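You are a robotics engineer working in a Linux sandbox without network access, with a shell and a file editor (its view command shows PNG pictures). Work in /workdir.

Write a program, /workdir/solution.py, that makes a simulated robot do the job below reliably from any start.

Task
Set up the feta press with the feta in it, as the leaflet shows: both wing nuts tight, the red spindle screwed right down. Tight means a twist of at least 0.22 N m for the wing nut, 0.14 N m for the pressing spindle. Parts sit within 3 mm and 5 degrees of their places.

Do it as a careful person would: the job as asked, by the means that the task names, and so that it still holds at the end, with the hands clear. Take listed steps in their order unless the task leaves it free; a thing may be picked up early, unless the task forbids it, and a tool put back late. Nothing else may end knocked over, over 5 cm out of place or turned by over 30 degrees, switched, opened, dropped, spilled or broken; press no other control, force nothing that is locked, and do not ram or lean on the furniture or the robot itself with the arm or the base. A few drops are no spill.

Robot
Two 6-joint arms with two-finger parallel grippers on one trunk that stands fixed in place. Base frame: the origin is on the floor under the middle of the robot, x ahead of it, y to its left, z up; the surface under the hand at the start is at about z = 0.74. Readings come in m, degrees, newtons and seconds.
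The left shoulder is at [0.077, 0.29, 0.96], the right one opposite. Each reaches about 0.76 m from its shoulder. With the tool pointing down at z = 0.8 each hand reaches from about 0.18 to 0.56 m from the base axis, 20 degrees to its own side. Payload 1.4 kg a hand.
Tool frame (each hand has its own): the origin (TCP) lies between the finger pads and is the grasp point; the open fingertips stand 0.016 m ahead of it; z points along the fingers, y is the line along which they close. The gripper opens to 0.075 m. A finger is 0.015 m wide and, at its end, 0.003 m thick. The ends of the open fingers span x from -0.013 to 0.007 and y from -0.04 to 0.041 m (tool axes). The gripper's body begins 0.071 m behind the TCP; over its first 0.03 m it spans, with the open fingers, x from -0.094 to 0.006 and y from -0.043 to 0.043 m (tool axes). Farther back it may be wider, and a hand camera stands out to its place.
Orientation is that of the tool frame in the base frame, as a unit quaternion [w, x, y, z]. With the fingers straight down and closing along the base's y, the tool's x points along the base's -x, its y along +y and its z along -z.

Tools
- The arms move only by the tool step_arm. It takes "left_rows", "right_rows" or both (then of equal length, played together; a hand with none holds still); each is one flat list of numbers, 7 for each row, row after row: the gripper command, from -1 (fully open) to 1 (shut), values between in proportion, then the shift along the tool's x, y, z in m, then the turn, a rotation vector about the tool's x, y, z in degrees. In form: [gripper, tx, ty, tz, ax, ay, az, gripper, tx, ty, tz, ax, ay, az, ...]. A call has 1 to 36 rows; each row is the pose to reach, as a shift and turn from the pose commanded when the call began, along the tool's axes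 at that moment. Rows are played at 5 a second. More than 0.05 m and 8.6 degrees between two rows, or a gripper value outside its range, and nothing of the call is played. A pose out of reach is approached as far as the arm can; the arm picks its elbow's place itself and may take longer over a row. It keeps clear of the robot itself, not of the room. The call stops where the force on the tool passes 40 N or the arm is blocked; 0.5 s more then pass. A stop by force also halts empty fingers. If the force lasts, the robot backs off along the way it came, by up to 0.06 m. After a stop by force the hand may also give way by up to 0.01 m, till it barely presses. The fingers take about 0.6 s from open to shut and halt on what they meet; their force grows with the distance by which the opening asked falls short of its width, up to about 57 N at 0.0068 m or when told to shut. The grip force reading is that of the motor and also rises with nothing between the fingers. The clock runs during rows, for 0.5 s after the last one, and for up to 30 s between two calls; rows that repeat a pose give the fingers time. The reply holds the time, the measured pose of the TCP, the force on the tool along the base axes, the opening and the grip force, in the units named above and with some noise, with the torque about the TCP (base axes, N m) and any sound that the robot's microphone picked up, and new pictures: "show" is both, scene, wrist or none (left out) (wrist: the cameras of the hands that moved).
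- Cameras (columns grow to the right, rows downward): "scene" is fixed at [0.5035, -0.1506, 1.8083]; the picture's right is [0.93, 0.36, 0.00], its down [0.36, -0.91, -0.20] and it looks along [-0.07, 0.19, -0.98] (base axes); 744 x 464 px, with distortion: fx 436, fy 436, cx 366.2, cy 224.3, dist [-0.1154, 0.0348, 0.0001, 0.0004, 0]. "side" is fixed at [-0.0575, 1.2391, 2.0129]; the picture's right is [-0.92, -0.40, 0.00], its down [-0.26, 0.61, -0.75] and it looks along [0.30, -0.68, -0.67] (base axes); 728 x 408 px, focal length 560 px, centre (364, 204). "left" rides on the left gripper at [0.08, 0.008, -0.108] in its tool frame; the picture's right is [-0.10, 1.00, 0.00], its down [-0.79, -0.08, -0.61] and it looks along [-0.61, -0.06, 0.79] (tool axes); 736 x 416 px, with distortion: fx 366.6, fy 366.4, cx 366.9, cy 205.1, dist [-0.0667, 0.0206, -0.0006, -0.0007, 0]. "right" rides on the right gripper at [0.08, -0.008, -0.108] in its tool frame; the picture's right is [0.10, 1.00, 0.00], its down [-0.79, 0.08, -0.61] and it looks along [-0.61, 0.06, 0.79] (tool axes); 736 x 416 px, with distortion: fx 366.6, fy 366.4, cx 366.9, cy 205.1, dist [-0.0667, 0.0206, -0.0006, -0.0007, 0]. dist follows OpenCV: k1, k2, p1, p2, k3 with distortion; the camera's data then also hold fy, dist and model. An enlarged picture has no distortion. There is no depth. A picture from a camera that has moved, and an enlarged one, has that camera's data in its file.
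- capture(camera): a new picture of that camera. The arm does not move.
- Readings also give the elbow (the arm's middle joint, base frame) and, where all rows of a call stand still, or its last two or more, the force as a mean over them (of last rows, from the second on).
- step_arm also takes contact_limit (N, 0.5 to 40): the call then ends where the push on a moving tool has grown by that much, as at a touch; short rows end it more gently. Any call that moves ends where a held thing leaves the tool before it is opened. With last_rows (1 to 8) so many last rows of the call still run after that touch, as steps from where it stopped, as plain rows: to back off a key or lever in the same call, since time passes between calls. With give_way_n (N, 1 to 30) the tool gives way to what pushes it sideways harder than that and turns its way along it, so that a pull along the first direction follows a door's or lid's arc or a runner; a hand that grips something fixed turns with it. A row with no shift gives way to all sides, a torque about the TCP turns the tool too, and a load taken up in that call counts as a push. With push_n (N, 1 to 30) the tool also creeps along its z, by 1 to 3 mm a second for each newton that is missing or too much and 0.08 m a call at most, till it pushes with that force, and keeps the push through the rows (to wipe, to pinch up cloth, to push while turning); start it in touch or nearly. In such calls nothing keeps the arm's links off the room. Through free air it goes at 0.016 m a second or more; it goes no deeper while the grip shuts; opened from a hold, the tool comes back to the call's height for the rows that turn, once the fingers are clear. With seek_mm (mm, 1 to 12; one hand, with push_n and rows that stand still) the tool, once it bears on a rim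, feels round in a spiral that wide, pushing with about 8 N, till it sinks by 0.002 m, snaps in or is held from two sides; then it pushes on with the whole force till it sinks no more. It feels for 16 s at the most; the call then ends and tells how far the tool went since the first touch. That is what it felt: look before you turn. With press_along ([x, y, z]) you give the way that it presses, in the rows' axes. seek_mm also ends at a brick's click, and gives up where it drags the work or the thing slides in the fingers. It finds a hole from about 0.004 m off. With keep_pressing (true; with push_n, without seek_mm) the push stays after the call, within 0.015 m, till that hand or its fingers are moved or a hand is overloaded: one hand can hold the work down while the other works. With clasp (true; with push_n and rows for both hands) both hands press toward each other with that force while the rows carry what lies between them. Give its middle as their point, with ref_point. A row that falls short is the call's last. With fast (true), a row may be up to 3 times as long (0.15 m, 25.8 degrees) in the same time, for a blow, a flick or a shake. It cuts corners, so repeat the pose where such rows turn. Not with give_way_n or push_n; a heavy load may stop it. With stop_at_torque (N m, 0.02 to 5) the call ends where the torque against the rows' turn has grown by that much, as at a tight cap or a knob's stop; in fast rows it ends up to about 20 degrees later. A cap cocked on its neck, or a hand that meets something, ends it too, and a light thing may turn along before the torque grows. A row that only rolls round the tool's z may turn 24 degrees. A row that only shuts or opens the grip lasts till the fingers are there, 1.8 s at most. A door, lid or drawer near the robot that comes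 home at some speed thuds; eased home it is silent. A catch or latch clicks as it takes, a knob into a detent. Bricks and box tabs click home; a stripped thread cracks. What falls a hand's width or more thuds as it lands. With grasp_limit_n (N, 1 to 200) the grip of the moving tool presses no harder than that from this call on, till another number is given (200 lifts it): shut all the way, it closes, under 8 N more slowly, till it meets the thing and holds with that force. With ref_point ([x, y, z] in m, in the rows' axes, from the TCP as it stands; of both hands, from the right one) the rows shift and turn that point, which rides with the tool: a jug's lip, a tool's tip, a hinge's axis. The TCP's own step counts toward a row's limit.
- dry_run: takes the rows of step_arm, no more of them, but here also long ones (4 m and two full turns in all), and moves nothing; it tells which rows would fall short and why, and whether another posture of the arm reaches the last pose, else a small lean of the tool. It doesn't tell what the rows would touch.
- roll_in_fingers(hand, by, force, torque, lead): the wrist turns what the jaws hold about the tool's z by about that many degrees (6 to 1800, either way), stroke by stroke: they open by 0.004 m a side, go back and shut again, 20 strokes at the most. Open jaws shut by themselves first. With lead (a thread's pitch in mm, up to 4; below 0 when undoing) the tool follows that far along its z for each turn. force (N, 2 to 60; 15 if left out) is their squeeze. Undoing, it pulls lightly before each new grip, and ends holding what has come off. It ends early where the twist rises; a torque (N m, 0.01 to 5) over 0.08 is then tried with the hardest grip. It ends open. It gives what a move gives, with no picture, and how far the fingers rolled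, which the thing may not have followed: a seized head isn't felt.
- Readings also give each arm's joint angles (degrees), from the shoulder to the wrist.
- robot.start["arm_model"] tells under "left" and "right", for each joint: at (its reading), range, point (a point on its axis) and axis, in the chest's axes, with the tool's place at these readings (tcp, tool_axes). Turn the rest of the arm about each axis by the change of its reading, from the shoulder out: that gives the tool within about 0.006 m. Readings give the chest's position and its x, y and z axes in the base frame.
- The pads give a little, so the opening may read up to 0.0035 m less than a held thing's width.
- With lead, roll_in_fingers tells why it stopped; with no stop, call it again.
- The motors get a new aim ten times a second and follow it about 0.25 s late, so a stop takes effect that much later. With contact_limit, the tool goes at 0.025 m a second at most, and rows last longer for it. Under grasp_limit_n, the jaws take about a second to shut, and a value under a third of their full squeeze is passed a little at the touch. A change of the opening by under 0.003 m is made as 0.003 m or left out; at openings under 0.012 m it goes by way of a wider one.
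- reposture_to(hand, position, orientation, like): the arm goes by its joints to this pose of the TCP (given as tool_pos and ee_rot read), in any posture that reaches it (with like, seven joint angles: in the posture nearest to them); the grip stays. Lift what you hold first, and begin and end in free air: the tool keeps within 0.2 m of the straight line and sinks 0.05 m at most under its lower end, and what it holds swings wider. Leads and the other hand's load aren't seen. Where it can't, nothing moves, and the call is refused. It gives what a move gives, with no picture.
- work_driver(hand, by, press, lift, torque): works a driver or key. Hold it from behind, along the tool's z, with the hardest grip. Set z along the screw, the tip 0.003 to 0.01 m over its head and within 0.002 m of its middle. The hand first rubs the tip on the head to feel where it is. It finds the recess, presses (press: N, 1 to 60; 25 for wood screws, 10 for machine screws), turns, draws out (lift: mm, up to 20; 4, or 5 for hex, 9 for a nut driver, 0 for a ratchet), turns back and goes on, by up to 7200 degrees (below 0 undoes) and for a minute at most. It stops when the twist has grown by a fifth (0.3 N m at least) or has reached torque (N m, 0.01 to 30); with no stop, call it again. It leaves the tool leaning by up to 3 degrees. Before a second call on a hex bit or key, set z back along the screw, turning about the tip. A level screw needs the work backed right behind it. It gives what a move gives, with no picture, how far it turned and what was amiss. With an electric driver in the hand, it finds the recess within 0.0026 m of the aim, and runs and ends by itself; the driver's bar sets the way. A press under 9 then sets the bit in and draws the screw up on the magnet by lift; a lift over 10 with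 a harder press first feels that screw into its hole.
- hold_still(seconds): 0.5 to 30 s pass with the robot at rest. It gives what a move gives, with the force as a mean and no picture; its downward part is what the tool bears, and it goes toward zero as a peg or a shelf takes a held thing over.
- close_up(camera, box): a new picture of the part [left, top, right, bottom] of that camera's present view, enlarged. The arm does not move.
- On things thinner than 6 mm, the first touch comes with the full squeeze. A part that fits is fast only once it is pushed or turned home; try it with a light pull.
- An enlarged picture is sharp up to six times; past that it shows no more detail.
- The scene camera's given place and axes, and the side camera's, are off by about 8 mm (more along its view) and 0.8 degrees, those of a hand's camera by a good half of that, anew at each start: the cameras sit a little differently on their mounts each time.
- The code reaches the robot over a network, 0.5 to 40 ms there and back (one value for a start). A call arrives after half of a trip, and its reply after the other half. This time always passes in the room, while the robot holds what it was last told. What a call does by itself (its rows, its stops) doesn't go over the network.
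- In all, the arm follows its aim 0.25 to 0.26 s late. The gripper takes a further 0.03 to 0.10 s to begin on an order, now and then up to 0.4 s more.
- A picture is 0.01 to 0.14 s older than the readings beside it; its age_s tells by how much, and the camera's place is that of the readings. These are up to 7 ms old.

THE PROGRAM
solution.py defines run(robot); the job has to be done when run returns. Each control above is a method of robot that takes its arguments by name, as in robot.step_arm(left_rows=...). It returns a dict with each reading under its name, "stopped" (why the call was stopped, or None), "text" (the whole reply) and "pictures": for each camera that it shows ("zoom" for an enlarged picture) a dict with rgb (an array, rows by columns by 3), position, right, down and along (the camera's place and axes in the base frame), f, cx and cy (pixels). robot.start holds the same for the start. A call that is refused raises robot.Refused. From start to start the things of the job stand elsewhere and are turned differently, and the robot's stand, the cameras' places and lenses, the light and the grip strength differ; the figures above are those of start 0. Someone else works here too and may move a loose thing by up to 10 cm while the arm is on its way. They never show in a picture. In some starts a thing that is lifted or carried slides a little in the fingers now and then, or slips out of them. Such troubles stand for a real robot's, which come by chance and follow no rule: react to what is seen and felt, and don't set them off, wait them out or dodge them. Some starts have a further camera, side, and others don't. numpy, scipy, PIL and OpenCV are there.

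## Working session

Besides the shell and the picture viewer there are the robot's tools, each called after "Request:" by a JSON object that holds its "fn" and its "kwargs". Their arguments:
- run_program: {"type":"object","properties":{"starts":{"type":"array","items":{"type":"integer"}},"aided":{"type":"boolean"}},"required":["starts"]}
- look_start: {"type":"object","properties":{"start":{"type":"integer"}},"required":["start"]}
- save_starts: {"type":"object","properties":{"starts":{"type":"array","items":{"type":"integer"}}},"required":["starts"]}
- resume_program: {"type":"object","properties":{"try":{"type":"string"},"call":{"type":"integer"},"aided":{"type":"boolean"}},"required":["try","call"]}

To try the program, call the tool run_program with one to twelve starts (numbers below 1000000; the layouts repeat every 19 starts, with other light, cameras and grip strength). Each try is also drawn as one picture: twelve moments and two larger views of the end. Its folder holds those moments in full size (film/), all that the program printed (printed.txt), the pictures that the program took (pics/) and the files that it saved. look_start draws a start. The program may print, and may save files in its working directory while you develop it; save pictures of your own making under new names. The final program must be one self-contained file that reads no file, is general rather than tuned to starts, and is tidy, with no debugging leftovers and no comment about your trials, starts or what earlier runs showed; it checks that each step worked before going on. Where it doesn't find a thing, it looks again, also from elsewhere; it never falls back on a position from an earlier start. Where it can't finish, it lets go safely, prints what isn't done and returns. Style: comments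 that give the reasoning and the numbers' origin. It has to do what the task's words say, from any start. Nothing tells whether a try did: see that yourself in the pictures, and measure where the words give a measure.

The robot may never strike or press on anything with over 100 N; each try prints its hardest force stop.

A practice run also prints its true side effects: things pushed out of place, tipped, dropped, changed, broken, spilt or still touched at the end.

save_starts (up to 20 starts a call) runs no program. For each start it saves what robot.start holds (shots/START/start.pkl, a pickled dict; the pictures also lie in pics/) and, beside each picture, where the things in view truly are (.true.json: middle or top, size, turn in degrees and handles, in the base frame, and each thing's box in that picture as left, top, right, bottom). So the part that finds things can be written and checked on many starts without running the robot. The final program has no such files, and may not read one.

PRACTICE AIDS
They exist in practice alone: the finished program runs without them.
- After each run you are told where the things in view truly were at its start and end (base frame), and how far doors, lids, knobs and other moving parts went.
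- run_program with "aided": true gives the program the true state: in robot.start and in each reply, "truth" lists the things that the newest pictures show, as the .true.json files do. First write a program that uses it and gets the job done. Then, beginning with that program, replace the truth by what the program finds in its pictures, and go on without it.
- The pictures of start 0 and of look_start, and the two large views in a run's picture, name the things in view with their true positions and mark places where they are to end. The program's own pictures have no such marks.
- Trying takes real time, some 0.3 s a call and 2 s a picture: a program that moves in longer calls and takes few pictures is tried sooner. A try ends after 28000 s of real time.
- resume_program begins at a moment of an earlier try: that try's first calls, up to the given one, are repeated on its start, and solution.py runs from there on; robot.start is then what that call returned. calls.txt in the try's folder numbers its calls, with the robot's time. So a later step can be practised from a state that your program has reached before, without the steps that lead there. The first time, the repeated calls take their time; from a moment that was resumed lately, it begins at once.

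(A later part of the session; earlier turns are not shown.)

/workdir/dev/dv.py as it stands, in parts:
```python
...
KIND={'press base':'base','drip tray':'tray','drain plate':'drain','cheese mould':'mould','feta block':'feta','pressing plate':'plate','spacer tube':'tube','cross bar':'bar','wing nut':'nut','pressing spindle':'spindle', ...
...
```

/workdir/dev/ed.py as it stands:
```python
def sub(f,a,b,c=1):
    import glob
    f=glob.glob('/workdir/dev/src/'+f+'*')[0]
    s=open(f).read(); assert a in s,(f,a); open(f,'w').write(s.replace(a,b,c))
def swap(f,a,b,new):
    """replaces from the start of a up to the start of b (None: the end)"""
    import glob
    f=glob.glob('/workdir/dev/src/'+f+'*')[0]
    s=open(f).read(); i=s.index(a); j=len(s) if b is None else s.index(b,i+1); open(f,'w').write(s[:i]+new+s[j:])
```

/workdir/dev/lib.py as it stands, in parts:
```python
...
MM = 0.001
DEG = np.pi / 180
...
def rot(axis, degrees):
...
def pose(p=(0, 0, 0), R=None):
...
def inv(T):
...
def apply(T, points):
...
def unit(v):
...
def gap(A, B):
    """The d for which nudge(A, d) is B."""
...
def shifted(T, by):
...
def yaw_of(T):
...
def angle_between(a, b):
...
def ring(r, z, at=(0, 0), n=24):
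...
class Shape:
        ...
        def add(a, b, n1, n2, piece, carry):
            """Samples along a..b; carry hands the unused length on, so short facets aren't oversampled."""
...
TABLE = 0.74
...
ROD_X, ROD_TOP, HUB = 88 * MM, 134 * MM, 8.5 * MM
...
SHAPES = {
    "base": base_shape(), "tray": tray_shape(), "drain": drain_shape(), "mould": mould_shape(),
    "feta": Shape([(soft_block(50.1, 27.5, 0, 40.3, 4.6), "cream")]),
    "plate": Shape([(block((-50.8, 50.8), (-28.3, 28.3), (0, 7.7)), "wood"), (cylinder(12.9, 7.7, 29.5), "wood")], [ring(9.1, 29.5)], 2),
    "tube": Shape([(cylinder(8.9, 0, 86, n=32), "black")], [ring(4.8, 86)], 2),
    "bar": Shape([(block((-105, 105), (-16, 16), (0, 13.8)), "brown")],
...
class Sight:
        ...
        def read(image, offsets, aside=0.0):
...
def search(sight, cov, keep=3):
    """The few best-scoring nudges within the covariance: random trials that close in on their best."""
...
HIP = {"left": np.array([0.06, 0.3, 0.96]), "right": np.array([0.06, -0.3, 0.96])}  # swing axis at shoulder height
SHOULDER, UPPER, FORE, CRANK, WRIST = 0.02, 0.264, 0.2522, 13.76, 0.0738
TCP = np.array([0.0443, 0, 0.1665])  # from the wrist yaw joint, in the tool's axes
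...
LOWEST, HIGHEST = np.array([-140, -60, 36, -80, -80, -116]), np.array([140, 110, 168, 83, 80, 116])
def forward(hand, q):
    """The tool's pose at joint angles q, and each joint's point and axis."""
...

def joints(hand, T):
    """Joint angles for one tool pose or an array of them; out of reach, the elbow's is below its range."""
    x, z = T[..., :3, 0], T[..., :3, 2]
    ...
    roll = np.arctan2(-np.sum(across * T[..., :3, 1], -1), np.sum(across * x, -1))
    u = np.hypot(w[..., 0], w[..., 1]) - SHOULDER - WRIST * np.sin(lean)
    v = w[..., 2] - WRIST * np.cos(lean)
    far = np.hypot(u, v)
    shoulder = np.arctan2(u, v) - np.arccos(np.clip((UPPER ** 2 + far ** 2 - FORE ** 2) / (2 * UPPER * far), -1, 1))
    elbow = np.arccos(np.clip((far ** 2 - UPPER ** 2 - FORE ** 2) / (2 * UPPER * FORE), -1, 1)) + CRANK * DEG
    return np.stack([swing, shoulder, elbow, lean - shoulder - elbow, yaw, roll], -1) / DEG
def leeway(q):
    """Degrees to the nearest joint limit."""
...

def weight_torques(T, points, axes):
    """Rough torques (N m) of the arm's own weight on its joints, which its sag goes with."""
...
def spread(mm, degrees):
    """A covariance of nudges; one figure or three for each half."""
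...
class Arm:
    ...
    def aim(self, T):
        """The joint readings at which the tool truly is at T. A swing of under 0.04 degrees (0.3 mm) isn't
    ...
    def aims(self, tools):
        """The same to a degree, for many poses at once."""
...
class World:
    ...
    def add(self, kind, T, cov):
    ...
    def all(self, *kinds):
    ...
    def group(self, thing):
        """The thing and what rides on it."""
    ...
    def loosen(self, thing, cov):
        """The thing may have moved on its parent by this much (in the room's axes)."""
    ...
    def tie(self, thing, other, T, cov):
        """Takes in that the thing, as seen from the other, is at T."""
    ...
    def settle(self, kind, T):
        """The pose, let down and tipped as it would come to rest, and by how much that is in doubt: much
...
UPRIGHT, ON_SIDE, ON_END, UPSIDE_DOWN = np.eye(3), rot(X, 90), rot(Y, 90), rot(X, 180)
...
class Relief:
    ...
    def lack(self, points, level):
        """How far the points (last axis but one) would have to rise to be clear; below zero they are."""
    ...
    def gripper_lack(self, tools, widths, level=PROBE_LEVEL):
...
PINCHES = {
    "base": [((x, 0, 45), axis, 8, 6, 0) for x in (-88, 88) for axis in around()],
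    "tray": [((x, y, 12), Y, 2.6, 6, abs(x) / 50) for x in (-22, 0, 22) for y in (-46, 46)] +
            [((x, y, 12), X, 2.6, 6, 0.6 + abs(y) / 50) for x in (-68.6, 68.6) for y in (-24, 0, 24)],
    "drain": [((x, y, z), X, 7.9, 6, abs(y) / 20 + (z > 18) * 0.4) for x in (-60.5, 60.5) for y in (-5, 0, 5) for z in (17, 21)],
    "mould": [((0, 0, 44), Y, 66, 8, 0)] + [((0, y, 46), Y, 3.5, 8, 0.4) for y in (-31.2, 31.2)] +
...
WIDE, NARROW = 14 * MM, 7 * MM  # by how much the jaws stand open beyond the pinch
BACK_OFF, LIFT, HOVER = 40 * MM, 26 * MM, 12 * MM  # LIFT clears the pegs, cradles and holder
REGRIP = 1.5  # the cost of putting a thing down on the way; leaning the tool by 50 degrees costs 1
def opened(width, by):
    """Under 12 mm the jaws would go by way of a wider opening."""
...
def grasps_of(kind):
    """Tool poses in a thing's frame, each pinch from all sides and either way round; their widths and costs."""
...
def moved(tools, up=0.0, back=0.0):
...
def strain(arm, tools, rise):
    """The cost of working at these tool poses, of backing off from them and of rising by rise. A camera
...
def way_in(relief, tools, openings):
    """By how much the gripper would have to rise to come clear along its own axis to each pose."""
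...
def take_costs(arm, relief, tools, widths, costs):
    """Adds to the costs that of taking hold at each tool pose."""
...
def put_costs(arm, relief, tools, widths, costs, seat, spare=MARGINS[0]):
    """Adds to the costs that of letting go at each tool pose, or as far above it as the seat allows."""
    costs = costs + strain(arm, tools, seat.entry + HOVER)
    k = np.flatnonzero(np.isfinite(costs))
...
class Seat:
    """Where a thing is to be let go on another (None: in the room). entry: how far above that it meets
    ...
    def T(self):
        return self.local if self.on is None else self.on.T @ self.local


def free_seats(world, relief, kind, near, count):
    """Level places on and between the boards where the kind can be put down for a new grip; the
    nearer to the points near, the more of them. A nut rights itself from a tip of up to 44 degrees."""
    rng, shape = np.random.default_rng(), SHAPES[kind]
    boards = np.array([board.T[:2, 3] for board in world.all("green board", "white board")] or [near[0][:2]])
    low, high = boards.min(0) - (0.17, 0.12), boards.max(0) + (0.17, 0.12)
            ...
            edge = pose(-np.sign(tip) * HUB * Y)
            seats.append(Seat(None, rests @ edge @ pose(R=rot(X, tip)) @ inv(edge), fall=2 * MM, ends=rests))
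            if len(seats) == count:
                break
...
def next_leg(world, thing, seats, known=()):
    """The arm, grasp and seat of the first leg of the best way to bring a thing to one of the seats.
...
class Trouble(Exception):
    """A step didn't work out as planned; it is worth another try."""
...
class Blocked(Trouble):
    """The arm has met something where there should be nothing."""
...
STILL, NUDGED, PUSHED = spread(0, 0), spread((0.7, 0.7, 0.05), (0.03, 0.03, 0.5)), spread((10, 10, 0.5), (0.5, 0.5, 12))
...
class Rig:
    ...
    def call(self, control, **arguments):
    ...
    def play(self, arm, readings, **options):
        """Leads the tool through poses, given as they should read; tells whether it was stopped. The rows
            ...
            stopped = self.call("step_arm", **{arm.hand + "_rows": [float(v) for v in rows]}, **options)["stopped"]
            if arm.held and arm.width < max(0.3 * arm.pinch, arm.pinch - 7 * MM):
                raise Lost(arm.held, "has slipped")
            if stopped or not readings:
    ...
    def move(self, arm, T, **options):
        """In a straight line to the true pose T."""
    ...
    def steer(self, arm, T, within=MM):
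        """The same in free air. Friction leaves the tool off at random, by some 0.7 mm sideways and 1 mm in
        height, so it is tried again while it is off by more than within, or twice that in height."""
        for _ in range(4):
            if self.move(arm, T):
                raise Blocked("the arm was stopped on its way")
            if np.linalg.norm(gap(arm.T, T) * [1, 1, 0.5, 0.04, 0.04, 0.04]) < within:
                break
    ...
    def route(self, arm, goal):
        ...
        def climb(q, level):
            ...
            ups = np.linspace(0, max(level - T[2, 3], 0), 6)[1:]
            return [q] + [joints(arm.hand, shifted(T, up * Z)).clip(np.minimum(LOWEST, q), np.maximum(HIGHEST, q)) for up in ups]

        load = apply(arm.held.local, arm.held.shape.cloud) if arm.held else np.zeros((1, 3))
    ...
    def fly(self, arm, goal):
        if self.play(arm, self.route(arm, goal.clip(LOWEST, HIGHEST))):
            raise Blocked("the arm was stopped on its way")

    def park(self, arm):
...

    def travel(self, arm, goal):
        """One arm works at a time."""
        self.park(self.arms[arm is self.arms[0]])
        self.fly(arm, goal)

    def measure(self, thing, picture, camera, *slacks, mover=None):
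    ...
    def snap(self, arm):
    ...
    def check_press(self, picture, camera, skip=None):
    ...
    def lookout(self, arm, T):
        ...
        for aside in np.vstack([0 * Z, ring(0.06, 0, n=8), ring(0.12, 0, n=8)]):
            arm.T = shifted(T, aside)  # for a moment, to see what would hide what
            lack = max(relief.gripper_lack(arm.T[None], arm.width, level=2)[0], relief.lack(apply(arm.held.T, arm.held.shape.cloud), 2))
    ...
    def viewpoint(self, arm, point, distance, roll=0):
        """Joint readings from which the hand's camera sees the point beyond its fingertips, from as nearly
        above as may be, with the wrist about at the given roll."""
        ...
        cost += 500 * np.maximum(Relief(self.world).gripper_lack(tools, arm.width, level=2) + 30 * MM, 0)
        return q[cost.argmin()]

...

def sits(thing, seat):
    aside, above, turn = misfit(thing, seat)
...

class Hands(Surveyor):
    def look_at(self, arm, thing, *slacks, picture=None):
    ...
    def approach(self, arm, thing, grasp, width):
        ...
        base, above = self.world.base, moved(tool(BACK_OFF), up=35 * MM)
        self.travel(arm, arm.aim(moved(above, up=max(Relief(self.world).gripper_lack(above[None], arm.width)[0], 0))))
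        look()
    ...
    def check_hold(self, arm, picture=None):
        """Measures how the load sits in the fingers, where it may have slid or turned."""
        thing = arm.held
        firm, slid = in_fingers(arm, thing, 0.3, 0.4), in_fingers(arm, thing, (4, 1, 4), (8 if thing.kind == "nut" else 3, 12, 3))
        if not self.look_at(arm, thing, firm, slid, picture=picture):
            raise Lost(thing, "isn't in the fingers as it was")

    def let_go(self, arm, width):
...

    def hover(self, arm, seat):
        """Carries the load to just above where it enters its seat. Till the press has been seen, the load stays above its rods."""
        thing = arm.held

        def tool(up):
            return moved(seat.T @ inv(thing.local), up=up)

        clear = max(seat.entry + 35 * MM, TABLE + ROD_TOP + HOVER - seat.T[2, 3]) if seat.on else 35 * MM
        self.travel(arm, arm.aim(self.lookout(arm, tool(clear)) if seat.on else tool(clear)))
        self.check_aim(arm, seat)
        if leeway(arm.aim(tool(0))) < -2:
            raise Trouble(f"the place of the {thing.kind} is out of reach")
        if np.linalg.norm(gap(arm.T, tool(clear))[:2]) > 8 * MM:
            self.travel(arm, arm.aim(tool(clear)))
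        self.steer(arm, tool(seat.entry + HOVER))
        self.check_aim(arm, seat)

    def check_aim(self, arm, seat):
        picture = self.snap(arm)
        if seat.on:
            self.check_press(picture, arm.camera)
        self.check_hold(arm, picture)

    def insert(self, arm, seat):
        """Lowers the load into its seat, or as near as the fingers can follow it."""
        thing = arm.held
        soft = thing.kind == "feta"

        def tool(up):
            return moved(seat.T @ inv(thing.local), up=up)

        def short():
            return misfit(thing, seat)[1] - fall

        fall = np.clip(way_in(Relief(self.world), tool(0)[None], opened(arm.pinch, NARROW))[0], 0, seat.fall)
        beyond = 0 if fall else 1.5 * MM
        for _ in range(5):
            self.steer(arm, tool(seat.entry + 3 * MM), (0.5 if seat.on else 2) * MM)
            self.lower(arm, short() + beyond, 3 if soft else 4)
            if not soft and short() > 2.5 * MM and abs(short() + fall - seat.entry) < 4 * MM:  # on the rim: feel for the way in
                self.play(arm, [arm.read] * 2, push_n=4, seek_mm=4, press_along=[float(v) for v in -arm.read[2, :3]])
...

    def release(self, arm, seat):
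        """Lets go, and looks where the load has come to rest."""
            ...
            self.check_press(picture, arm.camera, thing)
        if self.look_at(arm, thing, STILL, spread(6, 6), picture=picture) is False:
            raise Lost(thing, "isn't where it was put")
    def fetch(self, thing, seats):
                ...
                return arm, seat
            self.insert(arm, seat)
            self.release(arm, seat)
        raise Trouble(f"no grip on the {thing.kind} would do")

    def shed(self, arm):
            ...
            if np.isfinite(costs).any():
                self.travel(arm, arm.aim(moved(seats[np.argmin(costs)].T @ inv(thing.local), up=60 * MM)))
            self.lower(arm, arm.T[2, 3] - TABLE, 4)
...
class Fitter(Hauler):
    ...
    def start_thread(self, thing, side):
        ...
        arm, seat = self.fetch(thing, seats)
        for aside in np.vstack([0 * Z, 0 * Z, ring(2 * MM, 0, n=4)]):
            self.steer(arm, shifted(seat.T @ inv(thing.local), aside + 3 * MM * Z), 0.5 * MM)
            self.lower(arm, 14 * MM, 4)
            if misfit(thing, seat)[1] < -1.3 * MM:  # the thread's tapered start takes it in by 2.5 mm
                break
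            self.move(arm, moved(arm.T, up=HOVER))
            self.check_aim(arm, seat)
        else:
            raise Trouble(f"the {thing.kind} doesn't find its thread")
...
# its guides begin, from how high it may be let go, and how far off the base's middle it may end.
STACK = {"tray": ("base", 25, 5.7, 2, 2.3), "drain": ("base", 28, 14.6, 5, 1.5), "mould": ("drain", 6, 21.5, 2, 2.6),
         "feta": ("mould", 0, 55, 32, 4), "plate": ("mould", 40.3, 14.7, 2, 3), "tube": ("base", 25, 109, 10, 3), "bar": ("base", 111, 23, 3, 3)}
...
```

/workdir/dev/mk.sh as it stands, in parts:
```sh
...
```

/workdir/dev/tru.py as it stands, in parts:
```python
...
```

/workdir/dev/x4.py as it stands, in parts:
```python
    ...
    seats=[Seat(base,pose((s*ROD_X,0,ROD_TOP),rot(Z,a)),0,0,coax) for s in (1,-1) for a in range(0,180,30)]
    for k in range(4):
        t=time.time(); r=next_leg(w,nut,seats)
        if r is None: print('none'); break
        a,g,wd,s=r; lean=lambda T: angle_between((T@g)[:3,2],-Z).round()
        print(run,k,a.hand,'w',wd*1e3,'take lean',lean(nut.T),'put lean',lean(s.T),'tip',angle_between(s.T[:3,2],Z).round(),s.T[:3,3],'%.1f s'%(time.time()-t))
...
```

```bash
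cd /workdir; grep -ho "STOP .*" runs/03*/log.txt | sed -e 's/[0-9.]\+/N/g' | cut -c1-130 | sort | uniq -c | sort -rn | head -20; grep -h "steer miss" runs/031*/log.txt | python3 -c "
import sys,re,numpy as np
a=np.array([[float(v) for v in re.search(r'\[(.*)\]',l).group(1).split()] for l in sys.stdin]);print(len(a));print(np.percentile(abs(a),[50,90,99,100],axis=0))"; python3 - <<'E'
import sys; sys.path.insert(0,'dev')
from tru import truth
for o in truth(3): print(o)
E
```

```text
     27 STOP stopped in row N (left hand): touch; the commanded pose now lies on the row's line, as far along as the tool g
      6 STOP stopped in row N (left hand): the torque grew by the amount asked; the commanded pose is now the measured one
      6 STOP stopped in row N (left hand): the force on the tool passed its limit at N N (the readings are from after the 
      4 STOP stopped in row N (right hand): touch; the commanded pose now lies on the row's line, as far along as the tool 
      2 STOP stopped in row N (left hand): the held thing left the tool; the commanded pose is now the measured one
      2 STOP stopped in row N (left hand): it sank and bears again, or is held from two sides; the commanded pose is now th
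      1 STOP stopped in row N (right hand): the held thing left the tool; the commanded pose is now the measured one
      1 STOP stopped in row N (left hand): the force on the tool passed its limit at N N (the readings are from after the
287
[[0.4   0.4   0.5   0.1   0.1   0.1  ]
 [0.9   0.9   1.4   0.3   0.3   0.3  ]
 [1.584 2.1   3.114 0.6   0.5   0.5  ]
 [2.6   6.1   3.4   1.9   0.5   0.7  ]]
{'name': 'press base', 'centre': [0.449, 0.161, 0.807], 'size': [0.22, 0.125, 0.134], 'yaw': 47.0, 'tilt': 0, 'foot_top_z': [0.74, 0.874], 'box': [188, 60, 437, 306]}
{'name': 'drip tray', 'centre': [0.581, 0.439, 0.761], 'size': [0.14, 0.095, 0.018], 'yaw': -87.0, 'tilt': 0, 'foot_top_z': [0.752, 0.77], 'box': [517, 202, 636, 274]}
{'name': 'drain plate', 'centre': [0.459, 0.434, 0.766], 'size': [0.131, 0.086, 0.028], 'yaw': -87.0, 'tilt': 0, 'foot_top_z': [0.752, 0.78], 'box': [515, 102, 663, 199]}
{'name': 'cheese mould', 'centre': [0.338, 0.4, 0.779], 'size': [0.111, 0.066, 0.055], 'yaw': 49.0, 'tilt': 0, 'foot_top_z': [0.752, 0.807], 'box': [498, -14, 688, 123]}
{'name': 'feta block', 'centre': [0.45, -0.046, 0.772], 'size': [0.1, 0.055, 0.04], 'yaw': -165.0, 'tilt': 0, 'foot_top_z': [0.752, 0.792], 'box': [47, 157, 174, 266]}
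{'name': 'pressing plate', 'centre': [0.298, -0.089, 0.767], 'size': [0.102, 0.057, 0.03], 'yaw': -105.0, 'tilt': 0, 'foot_top_z': [0.752, 0.782], 'box': [-13, 28, 64, 106]}
{'name': 'cross bar', 'centre': [0.565, -0.126, 0.769], 'size': [0.21, 0.032, 0.014], 'yaw': -84.0, 'tilt': 0, 'foot_top_z': [0.762, 0.776], 'box': [19, 265, 180, 324]}
{'name': 'spacer tube', 'centre': [0.413, 0.562, 0.795], 'size': [0.018, 0.018, 0.086], 'yaw': -87.0, 'tilt': 0, 'foot_top_z': [0.752, 0.838], 'box': [707, 86, 745, 119]}
{'name': 'spacer tube', 'centre': [0.513, 0.566, 0.795], 'size': [0.018, 0.018, 0.086], 'yaw': -87.0, 'tilt': 0, 'foot_top_z': [0.752, 0.838], 'box': [675, 174, 745, 237]}
{'name': 'wing nut', 'centre': [0.42, -0.195, 0.76], 'size': [0.042, 0.017, 0.023], 'yaw': -154.0, 'tilt': 90, 'foot_top_z': [0.752, 0.769], 'box': [-13, 206, -2, 216]}
{'name': 'wing nut', 'centre': [0.328, -0.179, 0.76], 'size': [0.042, 0.017, 0.023], 'yaw': 18.0, 'tilt': 90, 'foot_top_z': [0.752, 0.769]}
{'name': 'pressing spindle', 'centre': [0.492, -0.204, 0.783], 'size': [0.048, 0.043, 0.063], 'yaw': -84.0, 'tilt': 0, 'foot_top_z': [0.752, 0.815], 'box': [-13, 258, 10, 302]}
{'name': 'green prep board', 'centre': [0.445, -0.139, 0.757], 'size': [0.25, 0.33, 0.034], 'yaw': -84.0, 'tilt': 0, 'foot_top_z': [0.74, 0.774], 'box': [-12, 9, 201, 324]}
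{'name': 'white prep board', 'centre': [0.467, 0.469, 0.753], 'size': [0.25, 0.33, 0.026], 'yaw': -87.0, 'tilt': 0, 'foot_top_z': [0.74, 0.766], 'box': [487, -14, 745, 259]}
{'name': 'feta press leaflet', 'centre': [0.752, 0.103, 0.873], 'size': [0.42, 0.193, 0.265], 'yaw': -88.0, 'tilt': 0, 'foot_top_z': [0.74, 1.005], 'box': [148, 284, 473, 424]}
{'name': 'red lead', 'centre': [0.606, -0.36, 0.743], 'corners': [[0.692, -0.398, 0.747], [0.692, -0.322, 0.747], [0.557, -0.324, 0.742], [0.552, -0.393, 0.742]], 'top_z': 0.747, 'box': [-13, 300, 38, 359]}
```

```bash
cd /workdir/dev; cp -r src src_ctx6; cat > /tmp/e.py <<'E'
from ed import *
# --- kinematics: draw in at the same height
sub('p40','''def joints(hand, T):
    """Joint angles for one tool pose or an array of them; out of reach, the elbow's is below its range."""''',
'''def joints(hand, T, elbow=CRANK):
    """Joint angles for one tool pose or an array of them. What lies too far out for that much bend at the
    elbow (left out: a straight arm, which is out of range) is drawn in, at its height."""''')
sub('p40','''    u = np.hypot(w[..., 0], w[..., 1]) - SHOULDER - WRIST * np.sin(lean)
    v = w[..., 2] - WRIST * np.cos(lean)
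''','''    v = w[..., 2] - WRIST * np.cos(lean)
    most = np.sqrt(np.maximum(UPPER ** 2 + FORE ** 2 + 2 * UPPER * FORE * np.cos((elbow - CRANK) * DEG) - v ** 2, 0))
    u = np.minimum(np.hypot(w[..., 0], w[..., 1]) - SHOULDER - WRIST * np.sin(lean), most)
''')
sub('p70','''            return [q] + [joints(arm.hand, shifted(T, up * Z)).clip(np.minimum(LOWEST, q), np.maximum(HIGHEST, q)) for up in ups]
''','''            low, high = np.minimum(LOWEST, q), np.maximum(HIGHEST, q)
            return [q] + [joints(arm.hand, shifted(T, up * Z), low[2]).clip(low, high) for up in ups]
''')
sub('p70','''        if self.play(arm, self.route(arm, goal.clip(LOWEST, HIGHEST))):
''','''        goal = joints(arm.hand, forward(arm.hand, goal)[0], LOWEST[2]).clip(LOWEST, HIGHEST)
        if self.play(arm, self.route(arm, goal)):
''')
sub('p70','''            if arm.held and arm.width < max(0.3 * arm.pinch, arm.pinch - 7 * MM):
''','''            if arm.held and (arm.width < max(0.3 * arm.pinch, arm.pinch - 7 * MM) or "left the tool" in (stopped or "")):
''')
sub('p70','''        for _ in range(4):
            if self.move(arm, T):
                raise Blocked("the arm was stopped on its way")
''','''        for k in range(4):
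            if self.move(arm, T) or (k and np.linalg.norm(gap(arm.T, T)[:3]) > 8 * MM):
                raise Blocked("the arm was stopped on its way")
''')
# --- planner
sub('p60','BACK_OFF, LIFT, HOVER = 40 * MM, 26 * MM, 12 * MM','BACK_OFF, LIFT, HOVER = 40 * MM, 26 * MM, 7 * MM')
sub('p60','costs = costs + strain(arm, tools, seat.entry + HOVER)','costs = costs + strain(arm, tools, seat.clear)')
sub('p60','''        return self.local if self.on is None else self.on.T @ self.local

''','''        return self.local if self.on is None else self.on.T @ self.local

    @property
    def clear(self):
        """How high above the seat a load arrives: on the press, over its rods, in case it has been moved."""
        return max(self.entry + 25 * MM, TABLE + ROD_TOP + 12 * MM - self.T[2, 3] if self.on else 0)

''')
sub('p60','''            seats.append(Seat(None, rests @ edge @ pose(R=rot(X, tip)) @ inv(edge), fall=2 * MM, ends=rests))
''','''            fall = 2 if kind in ("feta", "tube") or (kind == "nut" and rest is UPRIGHT) else 8  # mm; those would dent or topple
            seats.append(Seat(None, rests @ edge @ pose(R=rot(X, tip)) @ inv(edge), fall=fall * MM, ends=rests))
''')
# --- handling
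sub('p80','''def sits(thing, seat):''','''def stray(thing, T):
    """How far the worst of a thing's corners lies beside where it would be at T."""
    return np.linalg.norm((apply(thing.T, thing.shape.points) - apply(T, thing.shape.points))[:, :2], axis=1).max()


def sits(thing, seat):''')
sub('p80','''class Hands(Surveyor):''','''# Where a part doesn't go in as aimed, it is tried once more, and then a little to each side.
ASIDES = np.vstack([0 * Z, 0 * Z, ring(1.8 * MM, 0, n=4)])
# Each of these has up to 2.5 mm of play on the one below; left to chance, that would add up to too much.
CENTRED = ("tray", "drain", "mould")


class Hands(Surveyor):''')
swap('p80','    def hover(self, arm, seat):','    def release(self, arm, seat):','''    def hover(self, arm, seat):
        """Carries the load to just above where it enters its seat."""
        def tool(up):
            return moved(seat.T @ inv(arm.held.local), up=up)

        self.travel(arm, arm.aim(self.lookout(arm, tool(seat.clear)) if seat.on else tool(seat.clear)))
        self.check_aim(arm, seat)
        if min(leeway(arm.aim(tool(up))) for up in (0, seat.entry + HOVER)) < -2:
            raise Trouble(f"the place of the {arm.held.kind} is out of reach")
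        if np.linalg.norm(gap(arm.T, tool(0))[:2]) > 8 * MM:
            self.travel(arm, arm.aim(tool(seat.clear)))
            self.check_aim(arm, seat)
        if np.linalg.norm(gap(arm.T, tool(0))[:2]) > 12 * MM:
            raise Trouble(f"the place of the {arm.held.kind} isn't to be reached from above")

    def check_aim(self, arm, seat):
        picture = self.snap(arm)
        if seat.on:
            self.check_press(picture, arm.camera)
        self.check_hold(arm, picture)

    def line_up(self, arm, seat, up, aside=0 * Z):
        """Steers and looks till the load is seen to hang true, so high above its seat. The readings alone
        won't do: after each move the hand is up to 2 mm from where they say."""
        for k in range(4):
            self.steer(arm, shifted(seat.T @ inv(arm.held.local), aside + up * Z), 0.5 * MM)
            self.check_aim(arm, seat)
            if stray(arm.held, shifted(seat.T, aside)) < (1 + k / 4) * MM:
                break

    def drop_height(self, arm, seat):
        """How far above its seat the load has to be let go, for the fingers to have room."""
        tool = seat.T @ inv(arm.held.local)
        return np.clip(way_in(Relief(self.world), tool[None], opened(arm.pinch, NARROW))[0], 0, seat.fall)

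    def set_down(self, arm, seat):
        """Puts the load on the table."""
        fall = self.drop_height(arm, seat)
        self.steer(arm, moved(seat.T @ inv(arm.held.local), up=fall + 4 * MM), 2 * MM)
        self.lower(arm, misfit(arm.held, seat)[1] - (fall or -2 * MM), 3)

    def insert(self, arm, seat):
        """Lowers the load into its seat on the press, or as near as the fingers can follow it."""
        world, thing, fall = self.world, arm.held, self.drop_height(arm, seat)
        soft, beyond = thing.kind == "feta", 0 if fall else 1.5 * MM

        def above():
            return misfit(thing, seat)[1]

        def on_rim():
            return abs(above() - seat.entry) < 3.5 * MM

        for aside in ASIDES:
            self.line_up(arm, seat, seat.entry + HOVER, aside)
            self.lower(arm, above() - fall + beyond, 3 if soft else 4)
            if on_rim() and not soft and thing.kind not in CENTRED:  # those would give way in the fingers, or drag the press
                self.play(arm, [arm.read] * 2, push_n=4, seek_mm=4, press_along=[float(v) for v in -arm.read[2, :3]])
            if above() - fall > 2.5 * MM and not on_rim():  # friction, in the guides or in the joints
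                self.lower(arm, above() - fall + beyond, 4 if soft else 8)
            if thing.kind in CENTRED:
                for rider in world.all(*CENTRED):
                    if rider.parent is world.base:
                        world.loosen(rider, spread((0.7, 0.7, 0), (0, 0, 0.4)))
                self.check_aim(arm, seat)
            if above() - fall < 2.5 * MM and (thing.kind not in CENTRED or misfit(thing, seat)[2] < 3):
                break
            if above() < seat.entry - 6 * MM and thing.kind not in CENTRED:  # it found the way in, but jammed: next time straight from there
                world.loosen(world.base, spread((1.5, 1.5, 0), (0, 0, 0.3)))
                world.tie(thing, seat.on, seat.T, spread((0.6, 0.6, 1000), 90))
            self.move(arm, moved(arm.T, up=max(seat.entry + 2 * HOVER - above(), HOVER)))
            self.check_aim(arm, seat)
        else:
            raise Trouble(f"the {thing.kind} doesn't go down into its place")
        if thing.kind in CENTRED and stray(thing, seat.T) > 1.2 * MM:
            self.move(arm, moved(arm.T, up=2.5 * MM))
            self.line_up(arm, seat, fall + 1.5 * MM)

''')
sub('p80','''        if self.look_at(arm, thing, STILL, spread(6, 6), picture=picture) is False:''','''        if self.look_at(arm, thing, STILL, spread(6, 14 if thing.kind == "nut" else 6), picture=picture) is False:  # a nut may roll''')
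sub('p80','''            self.insert(arm, seat)
            self.release(arm, seat)
        raise''','''            self.set_down(arm, seat)
            self.release(arm, seat)
        raise''')
sub('p80','''        thing = arm.held
        if arm.width > max(0.3 * arm.pinch, MM):
            arm.pinch = 0.0
''','''        thing = arm.held
        self.call("hold_still", seconds=2)  # after a slip, the fingers take their time to shut
        if arm.width > max(0.3 * arm.pinch, MM):
            arm.pinch = 0.0
''')
swap('p85','        for aside in np.vstack([0 * Z, 0 * Z, ring(2 * MM, 0, n=4)]):','            if misfit(thing, seat)[1] < -1.3','''        for aside in ASIDES:
            self.line_up(arm, seat, HOVER, aside)
            self.lower(arm, misfit(thing, seat)[1] + 11 * MM, 4)
''')
sub('p85','''            self.move(arm, moved(arm.T, up=HOVER))
            self.check_aim(arm, seat)
        else:''','''            self.move(arm, moved(arm.T, up=HOVER))
        else:''')
sub('p90','''"mould": ("drain", 6, 21.5, 2, 2.6),''','''"mould": ("base", 34, 21.5, 2, 2),''')
sub('p90','''"drain": ("base", 28, 14.6, 5, 1.5)''','''"drain": ("base", 28, 14.6, 5, 2)''')
E
PYTHONPATH=.:$PYTHONPATH python3 /tmp/e.py && ./mk.sh
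cat > mkworld.py <<'E'
from off import *
from tru import truth
from dv import KIND
def mkworld(k):
    st=pickle.load(open(f'/workdir/shots/{k%19}/start.pkl','rb')); w=World(st)
    ts=truth(k)
    if not any(o['name']=='green prep board' for o in ts): ts.append(dict(name='green prep board',centre=[0.49,-0.09,0.757],yaw=-90,size=[0,0,0]))
    for o in ts:
        kind=KIND.get(o['name'])
        if kind in ('base','green board','white board'): w.add(kind,pose((*o['centre'][:2],TABLE),rot(Z,o['yaw'])),LYING)
        elif 'leaflet' in o['name']: w.add('leaflet',pose((*o['centre'][:2],TABLE),rot(Z,o['yaw']+90)),LYING)
    for o in ts:
        kind=KIND.get(o['name'])
        if kind in PINCHES and kind!='base':
            R=rot(Z,o['yaw'])@rot(X,90 if o['tilt']>45 else 0)
            T=pose(np.array(o['centre'])-R@SHAPES[kind].middle,R)
            T=w.settle(kind,T)[0]; t=w.add(kind,T,LYING)
            if kind=='tube': w.add('peg',T,LYING)
            if kind=='bar': w.add('cradle',T,LYING)
            if kind=='spindle' and o['tilt']<45: w.add('holder',T,LYING)
    w.base=w.all('base')[0]; w.edge=w.base.T[0,3]-0.25
    return w
E
cat > t_plan.py <<'E'
"""offline: plans of all legs on all layouts"""
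import sys,time
from mkworld import *
import lib
class Got(Exception): pass
def seats_of(J,thing,side):
    if thing.kind in STACK: return J.seats_for(thing,side)
    def fetch(t,seats): raise Got(seats)
    J.fetch=fetch
    try: Fitter.start_thread(J,thing,side)
    except Got as g: return g.args[0]
def shake(w,t,rng):
    rel=Relief(w,[t])
    for _ in range(50):
        d=rng.normal(size=2); d=np.r_[d/np.linalg.norm(d)*rng.uniform(0.02,0.1),0]; c=apply(t.T,t.shape.middle)
        T=pose(c+d,rot(Z,rng.uniform(-30,30)))@pose(-c)@t.T
        T=w.settle(t.kind,T)[0]
        if t.kind=='nut' and T[2,2]<.5 and rng.random()<.5: T=T@pose(R=rot(Z,rng.choice([-16,16])))
        if rel.lack(apply(T,t.shape.cloud),0)<4*MM and Relief(w,[t]+w.all('green board','white board')).lack(apply(T,t.shape.cloud),1)<0.0: t.local=T; return
def one(k,seed=0):
    w=mkworld(k); rng=np.random.default_rng(seed*100+k)
    J=Job.__new__(Job); J.world=w; J.arms=list(w.arms.values())
    for a in J.arms: a.errors[:6]+=rng.normal(size=6)*np.array([.7,.7,.7,2.5,1.5,2.5])*DEG*bool(seed); a.errors[12:15]+=rng.normal(size=3)*.006*bool(seed)
    out=[]; t0=time.time()
    if stretch(*flat(w.base.T))>FULL_REACH:
        w.base.local=plan_drag(w)[3][-1]; out.append('drag%.3f'%stretch(*flat(w.base.T)))
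    loose=[t for t in w.things if t.kind in PINCHES and t is not w.base]
    for kind,side in STEPS_OF_LEAFLET:
        c=[t for t in loose if t.kind==kind]
        if not c: out.append(kind+':absent'); continue
        thing=c[0]; loose.remove(thing)
        if seed and kind not in('bar','tube') and not(kind=='spindle' and thing.T[2,2]>.5): shake(w,thing,rng)
        seats=seats_of(J,thing,side); known=[]; s=''
        for n in range(10):
            leg=next_leg(w,thing,seats,known)
            if leg is None: s+='!NOWAY'; break
            arm,grasp,width,seat=leg; known=[] if seat in seats or arm.held else [seat]
            if not arm.held:
                arm.T=thing.T@grasp; arm.width=width; thing.parent=arm; thing.local=inv(grasp); arm.held=thing; s+=arm.hand[0]; continue
            arm.held=None
            if seat in seats: s+='%.0f'%angle_between((seat.T@grasp)[:3,2],-Z); break
            thing.parent=None; thing.local=seat.ends
        else: s+='!LOOP'
        for a in J.arms: a.held=None
        thing.parent=w.base; thing.local=inv(w.base.T)@(seat.T if '!' not in s else seats[0].T)
        if kind in THREADS: thing.local[2,3]=THREADS[kind].home
        out.append(kind[:3]+':'+s)
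    print(k,seed,' '.join(out),'%.0fs'%(time.time()-t0),flush=True)
if __name__=='__main__':
    for seed in eval(sys.argv[1]):
        for k in eval(sys.argv[2]): one(k,seed)
E
export PYTHONPATH=.:$PYTHONPATH OMP_NUM_THREADS=1 OPENBLAS_NUM_THREADS=1; (python3 t_plan.py "[0]" "range(0,19,2)" > /tmp/a.txt 2>&1 &  python3 t_plan.py "[0]" "range(1,19,2)" > /tmp/b.txt 2>&1; wait); cat /tmp/a.txt /tmp/b.txt
```

```text
0 0 drag0.450 tra:l15 dra:ll30 mou:l0 fet:rl0 pla:l15 tub:l15 tub:l15 bar:!NOWAY nut:rrl0 nut:rl15 spi:r30 61s
2 0 drag0.422 tra:l15 dra:!NOWAY mou:l0 fet:r15 pla:l0 tub:l15 tub:l15 bar:r15 nut:rl8 nut:ll0 spi:rr60 37s
4 0 drag0.421 tra:l15 dra:ll30 mou:l0 fet:rl0 pla:l0 tub:l15 tub:l15 bar:rl0 nut:rl0 nut:rl0 spi:rl60 42s
6 0 drag0.448 tra:ll15 dra:ll30 mou:l0 fet:rl0 pla:l0 tub:l15 tub:l30 bar:r28 nut:rrl0 nut:rl15 spi:r45 50s
8 0 tra:l15 dra:ll30 mou:l0 fet:l15 pla:l0 tub:l15 tub:l15 bar:l32 nut:rl0 nut:ll0 spi:rl60 29s
10 0 drag0.429 tra:l15 dra:!NOWAY mou:l0 fet:r15 pla:r15 tub:l15 tub:l15 bar:r12 nut:rrl8 nut:rl0 spi:r60 48s
12 0 drag0.420 tra:l30 dra:ll30 mou:l0 fet:r15 pla:l0 tub:l15 tub:l15 bar:r19 nut:rl0 nut:rl15 spi:rl60 28s
14 0 drag0.421 tra:l15 dra:ll30 mou:l0 fet:rl0 pla:l0 tub:l15 tub:l15 bar:r12 nut:rrl0 nut:rl0 spi:rl60 48s
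16 0 drag0.433 tra:ll15 dra:ll30 mou:l0 fet:rl0 pla:l0 tub:l15 tub:l15 bar:rrl0 nut:rll0 nut:l30 spi:rl60 79s
18 0 drag0.424 tra:l15 dra:lr30 mou:l15 fet:r0 pla:r0 tub:l15 tub:l15 bar:r0 nut:rr8 nut:rr0 spi:rl60 33s
1 0 drag0.427 tra:l15 dra:!NOWAY mou:l0 fet:r30 pla:r15 tub:l15 tub:l15 bar:r28 nut:rll8 nut:rr8 spi:r30 57s
3 0 tra:l15 dra:!NOWAY mou:l0 fet:l15 pla:l0 tub:l15 tub:l15 bar:rl0 nut:rl15 nut:rl0 spi:l45 35s
5 0 drag0.421 tra:l15 dra:!NOWAY mou:l0 fet:r30 pla:l0 tub:l15 tub:l15 bar:r15 nut:rl8 nut:rl0 spi:r30 29s
7 0 drag0.421 tra:l30 dra:ll30 mou:l15 fet:rl0 pla:l30 tub:l15 tub:l15 bar:!NOWAY nut:ll0 nut:l23 spi:rl60 40s
9 0 drag0.425 tra:ll15 dra:!NOWAY mou:l0 fet:rl0 pla:r30 tub:l15 tub:l30 bar:rl15 nut:rl8 nut:ll8 spi:rl60 50s
11 0 drag0.421 tra:l15 dra:ll30 mou:l0 fet:r15 pla:r0 tub:l15 tub:l15 bar:r0 nut:rrl15 nut:r0 spi:rr60 42s
13 0 drag0.421 tra:l15 dra:ll30 mou:l0 fet:l30 pla:l0 tub:l15 tub:l30 bar:rl0 nut:rl0 nut:rl0 spi:rl60 44s
15 0 tra:l15 dra:ll30 mou:l0 fet:l15 pla:l0 tub:l15 tub:l15 bar:r19 nut:l15 nut:rrl8 spi:l45 37s
17 0 tra:l15 dra:!NOWAY mou:l15 fet:l30 pla:r30 tub:l30 tub:l15 bar:r19 nut:rrr15 nut:rl8 spi:r30 49s
```

```bash
cd /workdir/dev; cat > /tmp/e.py <<'E'
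from ed import *
sub('p40','''def weight_torques(''','''def leant(hand, tools, degrees):
    """The tool poses, turned about the TCP so that the fingers point outward by that much more."""
    tools, axes = np.array(tools), np.cross(unit((tools[..., :3, 3] - HIP[hand]) * [1, 1, 0]), Z)
    tools[..., :3, :3] = Rotation.from_rotvec(axes * degrees * DEG).as_matrix() @ tools[..., :3, :3]
    return tools


def attainable(hand, T, solve):
    """T or, where that is too far out or too high for the arm, T leant as much as it takes, up to 20 degrees."""
    tools = leant(hand, np.array([T] * 11), np.arange(0, 21, 2)[:, None])
    q = solve(tools)
    fine = (q[:, 2] > LOWEST[2]) & (q[:, 3] < HIGHEST[3])
    return tools[fine.argmax() if fine.any() else -1]


def weight_torques(''')
sub('p70','''            low, high = np.minimum(LOWEST, q), np.maximum(HIGHEST, q)
            return [q] + [joints(arm.hand, shifted(T, up * Z), low[2]).clip(low, high) for up in ups]
''','''            low, high = np.minimum(LOWEST, q), np.maximum(HIGHEST, q)
            tools = [attainable(arm.hand, shifted(T, up * Z), functools.partial(joints, arm.hand)) if up else T for up in ups]
            return [q, *joints(arm.hand, np.array(tools), low[2]).clip(low, high)]
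''')
sub('p70','''        goal = joints(arm.hand, forward(arm.hand, goal)[0], LOWEST[2]).clip(LOWEST, HIGHEST)
        if self.play(arm, self.route(arm, goal)):
''','''        if self.play(arm, self.route(arm, goal)):
''')
sub('p70','''    def travel(self, arm, goal):
        """One arm works at a time."""
        self.park(self.arms[arm is self.arms[0]])
        self.fly(arm, goal)
''','''    def travel(self, arm, T):
        """To the true pose T, or as near to it as the arm gets at that height. One arm works at a time."""
        self.park(self.arms[arm is self.arms[0]])
        reading = forward(arm.hand, arm.aim(attainable(arm.hand, T, arm.aims)))[0]
        self.fly(arm, joints(arm.hand, reading, LOWEST[2]).clip(LOWEST, HIGHEST))
''')
sub('p70','''        """Joint readings from which the hand's camera''','''        """A tool pose from which the hand's camera''')
sub('p70','''        return q[cost.argmin()]''','''        return tools[cost.argmin()]''')
sub('p80','''self.travel(arm, arm.aim(moved(above, up=max(Relief(self.world).gripper_lack(above[None], arm.width)[0], 0))))''',
 '''self.travel(arm, moved(above, up=max(Relief(self.world).gripper_lack(above[None], arm.width)[0], 0)))''')
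sub('p80','''self.travel(arm, arm.aim(self.lookout(arm, tool(seat.clear)) if seat.on else tool(seat.clear)))''','''self.travel(arm, self.lookout(arm, tool(seat.clear)) if seat.on else tool(seat.clear))''')
sub('p80','''self.travel(arm, arm.aim(tool(seat.clear)))''','''self.travel(arm, tool(seat.clear))''')
sub('p80','''self.travel(arm, arm.aim(moved(seats[np.argmin(costs)].T @ inv(thing.local), up=60 * MM)))''','''self.travel(arm, moved(seats[np.argmin(costs)].T @ inv(thing.local), up=60 * MM))''')
sub('p70','''            arm.T = shifted(T, aside)  # for a moment, to see what would hide what''','''            arm.T = attainable(arm.hand, shifted(T, aside), arm.aims)  # for a moment, to see what would hide what''')
sub('p60','''    costs = costs + strain(arm, tools, seat.clear)
''','''    arrivals = [leeway(arm.aims(leant(arm.hand, moved(tools, up=seat.clear), lean))) > 0 for lean in (0, 8, 16)]
    costs = costs + strain(arm, tools, seat.entry + 2 * HOVER) + np.select(arrivals, [0, 0.3, 1], np.inf)
''')
E
export PYTHONPATH=.:$PYTHONPATH OMP_NUM_THREADS=1 OPENBLAS_NUM_THREADS=1; python3 /tmp/e.py && ./mk.sh; grep -n "travel(" src/*.py | cut -c1-170
cat > /tmp/t.py <<'E'
from t_plan import *
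for k in (0,7,2,3):
  w=mkworld(k); J=Job.__new__(Job); J.world=w; J.arms=list(w.arms.values())
  if stretch(*flat(w.base.T))>FULL_REACH: w.base.local=plan_drag(w)[3][-1]
  print(k,w.base.T[:2,3],yaw_of(w.base.T))
  for kind,side in STEPS_OF_LEAFLET[:8]:
    thing=[t for t in w.all(kind) if t.parent is None][0]; seats=J.seats_for(thing,side)
    if kind in('bar','drain'):
        g,wd,own=grasps_of(kind); rel=Relief(w,[thing])
        print(kind,thing.T[:3,3],yaw_of(thing.T))
        for a in J.arms:
            t=take_costs(a,rel,thing.T@g,wd,own); p=np.min([put_costs(a,rel,s.T@g,wd,0*own,s) for s in seats],0)
            print(' ',a.hand,'take',np.isfinite(t).sum(),t.min().round(2),'put',np.isfinite(p).sum(),p.min().round(2),'both',(t+p).min().round(2), 'put grasps',sorted({(round(float(angle_between(x[:3,2],-Z))),round(float(np.degrees(np.arcsin(abs(x[2,1])))))) for x in g[np.isfinite(p)]}))
    thing.parent=w.base; thing.local=inv(w.base.T)@seats[0].T
E
python3 /tmp/t.py
```

```text
src/p70_rig.py:142:    def travel(self, arm, T):
src/p70_rig.py:248:            self.travel(arm, self.viewpoint(arm, apply(base.T, 30 * MM * Z), 0.32, roll))
src/p70_rig.py:298:                self.travel(arm, self.viewpoint(arm, point, 0.36))
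src/p80_handle.py:57:        self.travel(arm, self.viewpoint(arm, apply(thing.T, thing.shape.middle), 0.24))
src/p80_handle.py:80:        self.travel(arm, moved(above, up=max(Relief(self.world).gripper_lack(above[None], arm.width)[0], 0)))
src/p80_handle.py:130:        self.travel(arm, self.lookout(arm, tool(seat.clear)) if seat.on else tool(seat.clear))
src/p80_handle.py:135:            self.travel(arm, tool(seat.clear))
src/p80_handle.py:249:                self.travel(arm, moved(seats[np.argmin(costs)].T @ inv(thing.local), up=60 * MM))
src/p82_drag.py:101:        self.travel(arm, self.viewpoint(arm, apply(self.world.base.T, 50 * MM * Z), 0.3, roll))
0 [0.4 0.1] 179.85294742055692
drain [0.5 0.3 0.8] -80.0
  left take 33 0.0 put 18 0.51 both inf put grasps [(30, 0), (60, 0)]
  right take 0 inf put 12 3.84 both inf put grasps [(60, 0)]
bar [ 0.6 -0.2  0.8] -89.00000000000001
  left take 0 inf put 138 0.0 both inf put grasps [(0, 0), (12, 12), (15, 0), (19, 12), (24, 24), (28, 24), (30, 0), (32, 12), (38, 24), (45, 0), (46, 12), (50, 24), (60, 0), (61, 12), (63, 24)]
  right take 5 4.64 put 78 0.22 both inf put grasps [(19, 12), (24, 24), (28, 24), (30, 0), (32, 12), (38, 24), (45, 0), (46, 12), (50, 24), (60, 0), (61, 12), (63, 24)]
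7 [0.4 0.2] -167.80641752927
drain [0.5 0.4 0.8] -89.99999999999999
  left take 33 0.0 put 36 0.51 both inf put grasps [(30, 0), (45, 0), (60, 0)]
  right take 0 inf put 6 3.85 both inf put grasps [(60, 0)]
bar [ 0.6 -0.1  0.8] -86.0
  left take 0 inf put 140 0.0 both inf put grasps [(0, 0), (12, 12), (15, 0), (19, 12), (24, 24), (28, 24), (30, 0), (32, 12), (38, 24), (45, 0), (46, 12), (50, 24), (60, 0), (61, 12), (63, 24)]
  right take 2 4.81 put 56 0.46 both inf put grasps [(28, 24), (30, 0), (32, 12), (38, 24), (45, 0), (46, 12), (50, 24), (60, 0), (61, 12), (63, 24)]
2 [0.3 0.1] 11.697361368012226
drain [0.4 0.3 0.8] -89.00000000000001
  left take 34 0.0 put 6 3.84 both inf put grasps [(60, 0)]
  right take 0 inf put 0 inf both inf put grasps []
bar [ 0.5 -0.1  0.8] -89.00000000000001
  left take 3 2.84 put 142 0.0 both 4.81 put grasps [(0, 0), (12, 12), (15, 0), (19, 12), (24, 24), (28, 24), (30, 0), (32, 12), (38, 24), (45, 0), (46, 12), (50, 24)]
  right take 73 0.0 put 86 0.06 both 0.28 put grasps [(12, 12), (15, 0), (19, 12), (24, 24), (28, 24), (30, 0), (32, 12), (38, 24), (45, 0), (46, 12), (50, 24)]
3 [0.4 0.2] 46.99999999999999
drain [0.5 0.4 0.8] -87.0
  left take 27 0.0 put 6 3.85 both inf put grasps [(60, 0)]
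  right take 0 inf put 0 inf both inf put grasps []
bar [ 0.6 -0.1  0.8] -84.0
  left take 1 3.36 put 170 0.0 both 5.34 put grasps [(0, 0), (12, 12), (15, 0), (19, 12), (24, 24), (28, 24), (30, 0), (32, 12), (38, 24), (45, 0), (46, 12), (50, 24), (60, 0), (61, 12), (63, 24)]
  right take 24 0.91 put 60 1.96 both inf put grasps [(45, 0), (46, 12), (50, 24), (60, 0), (61, 12), (63, 24)]
```

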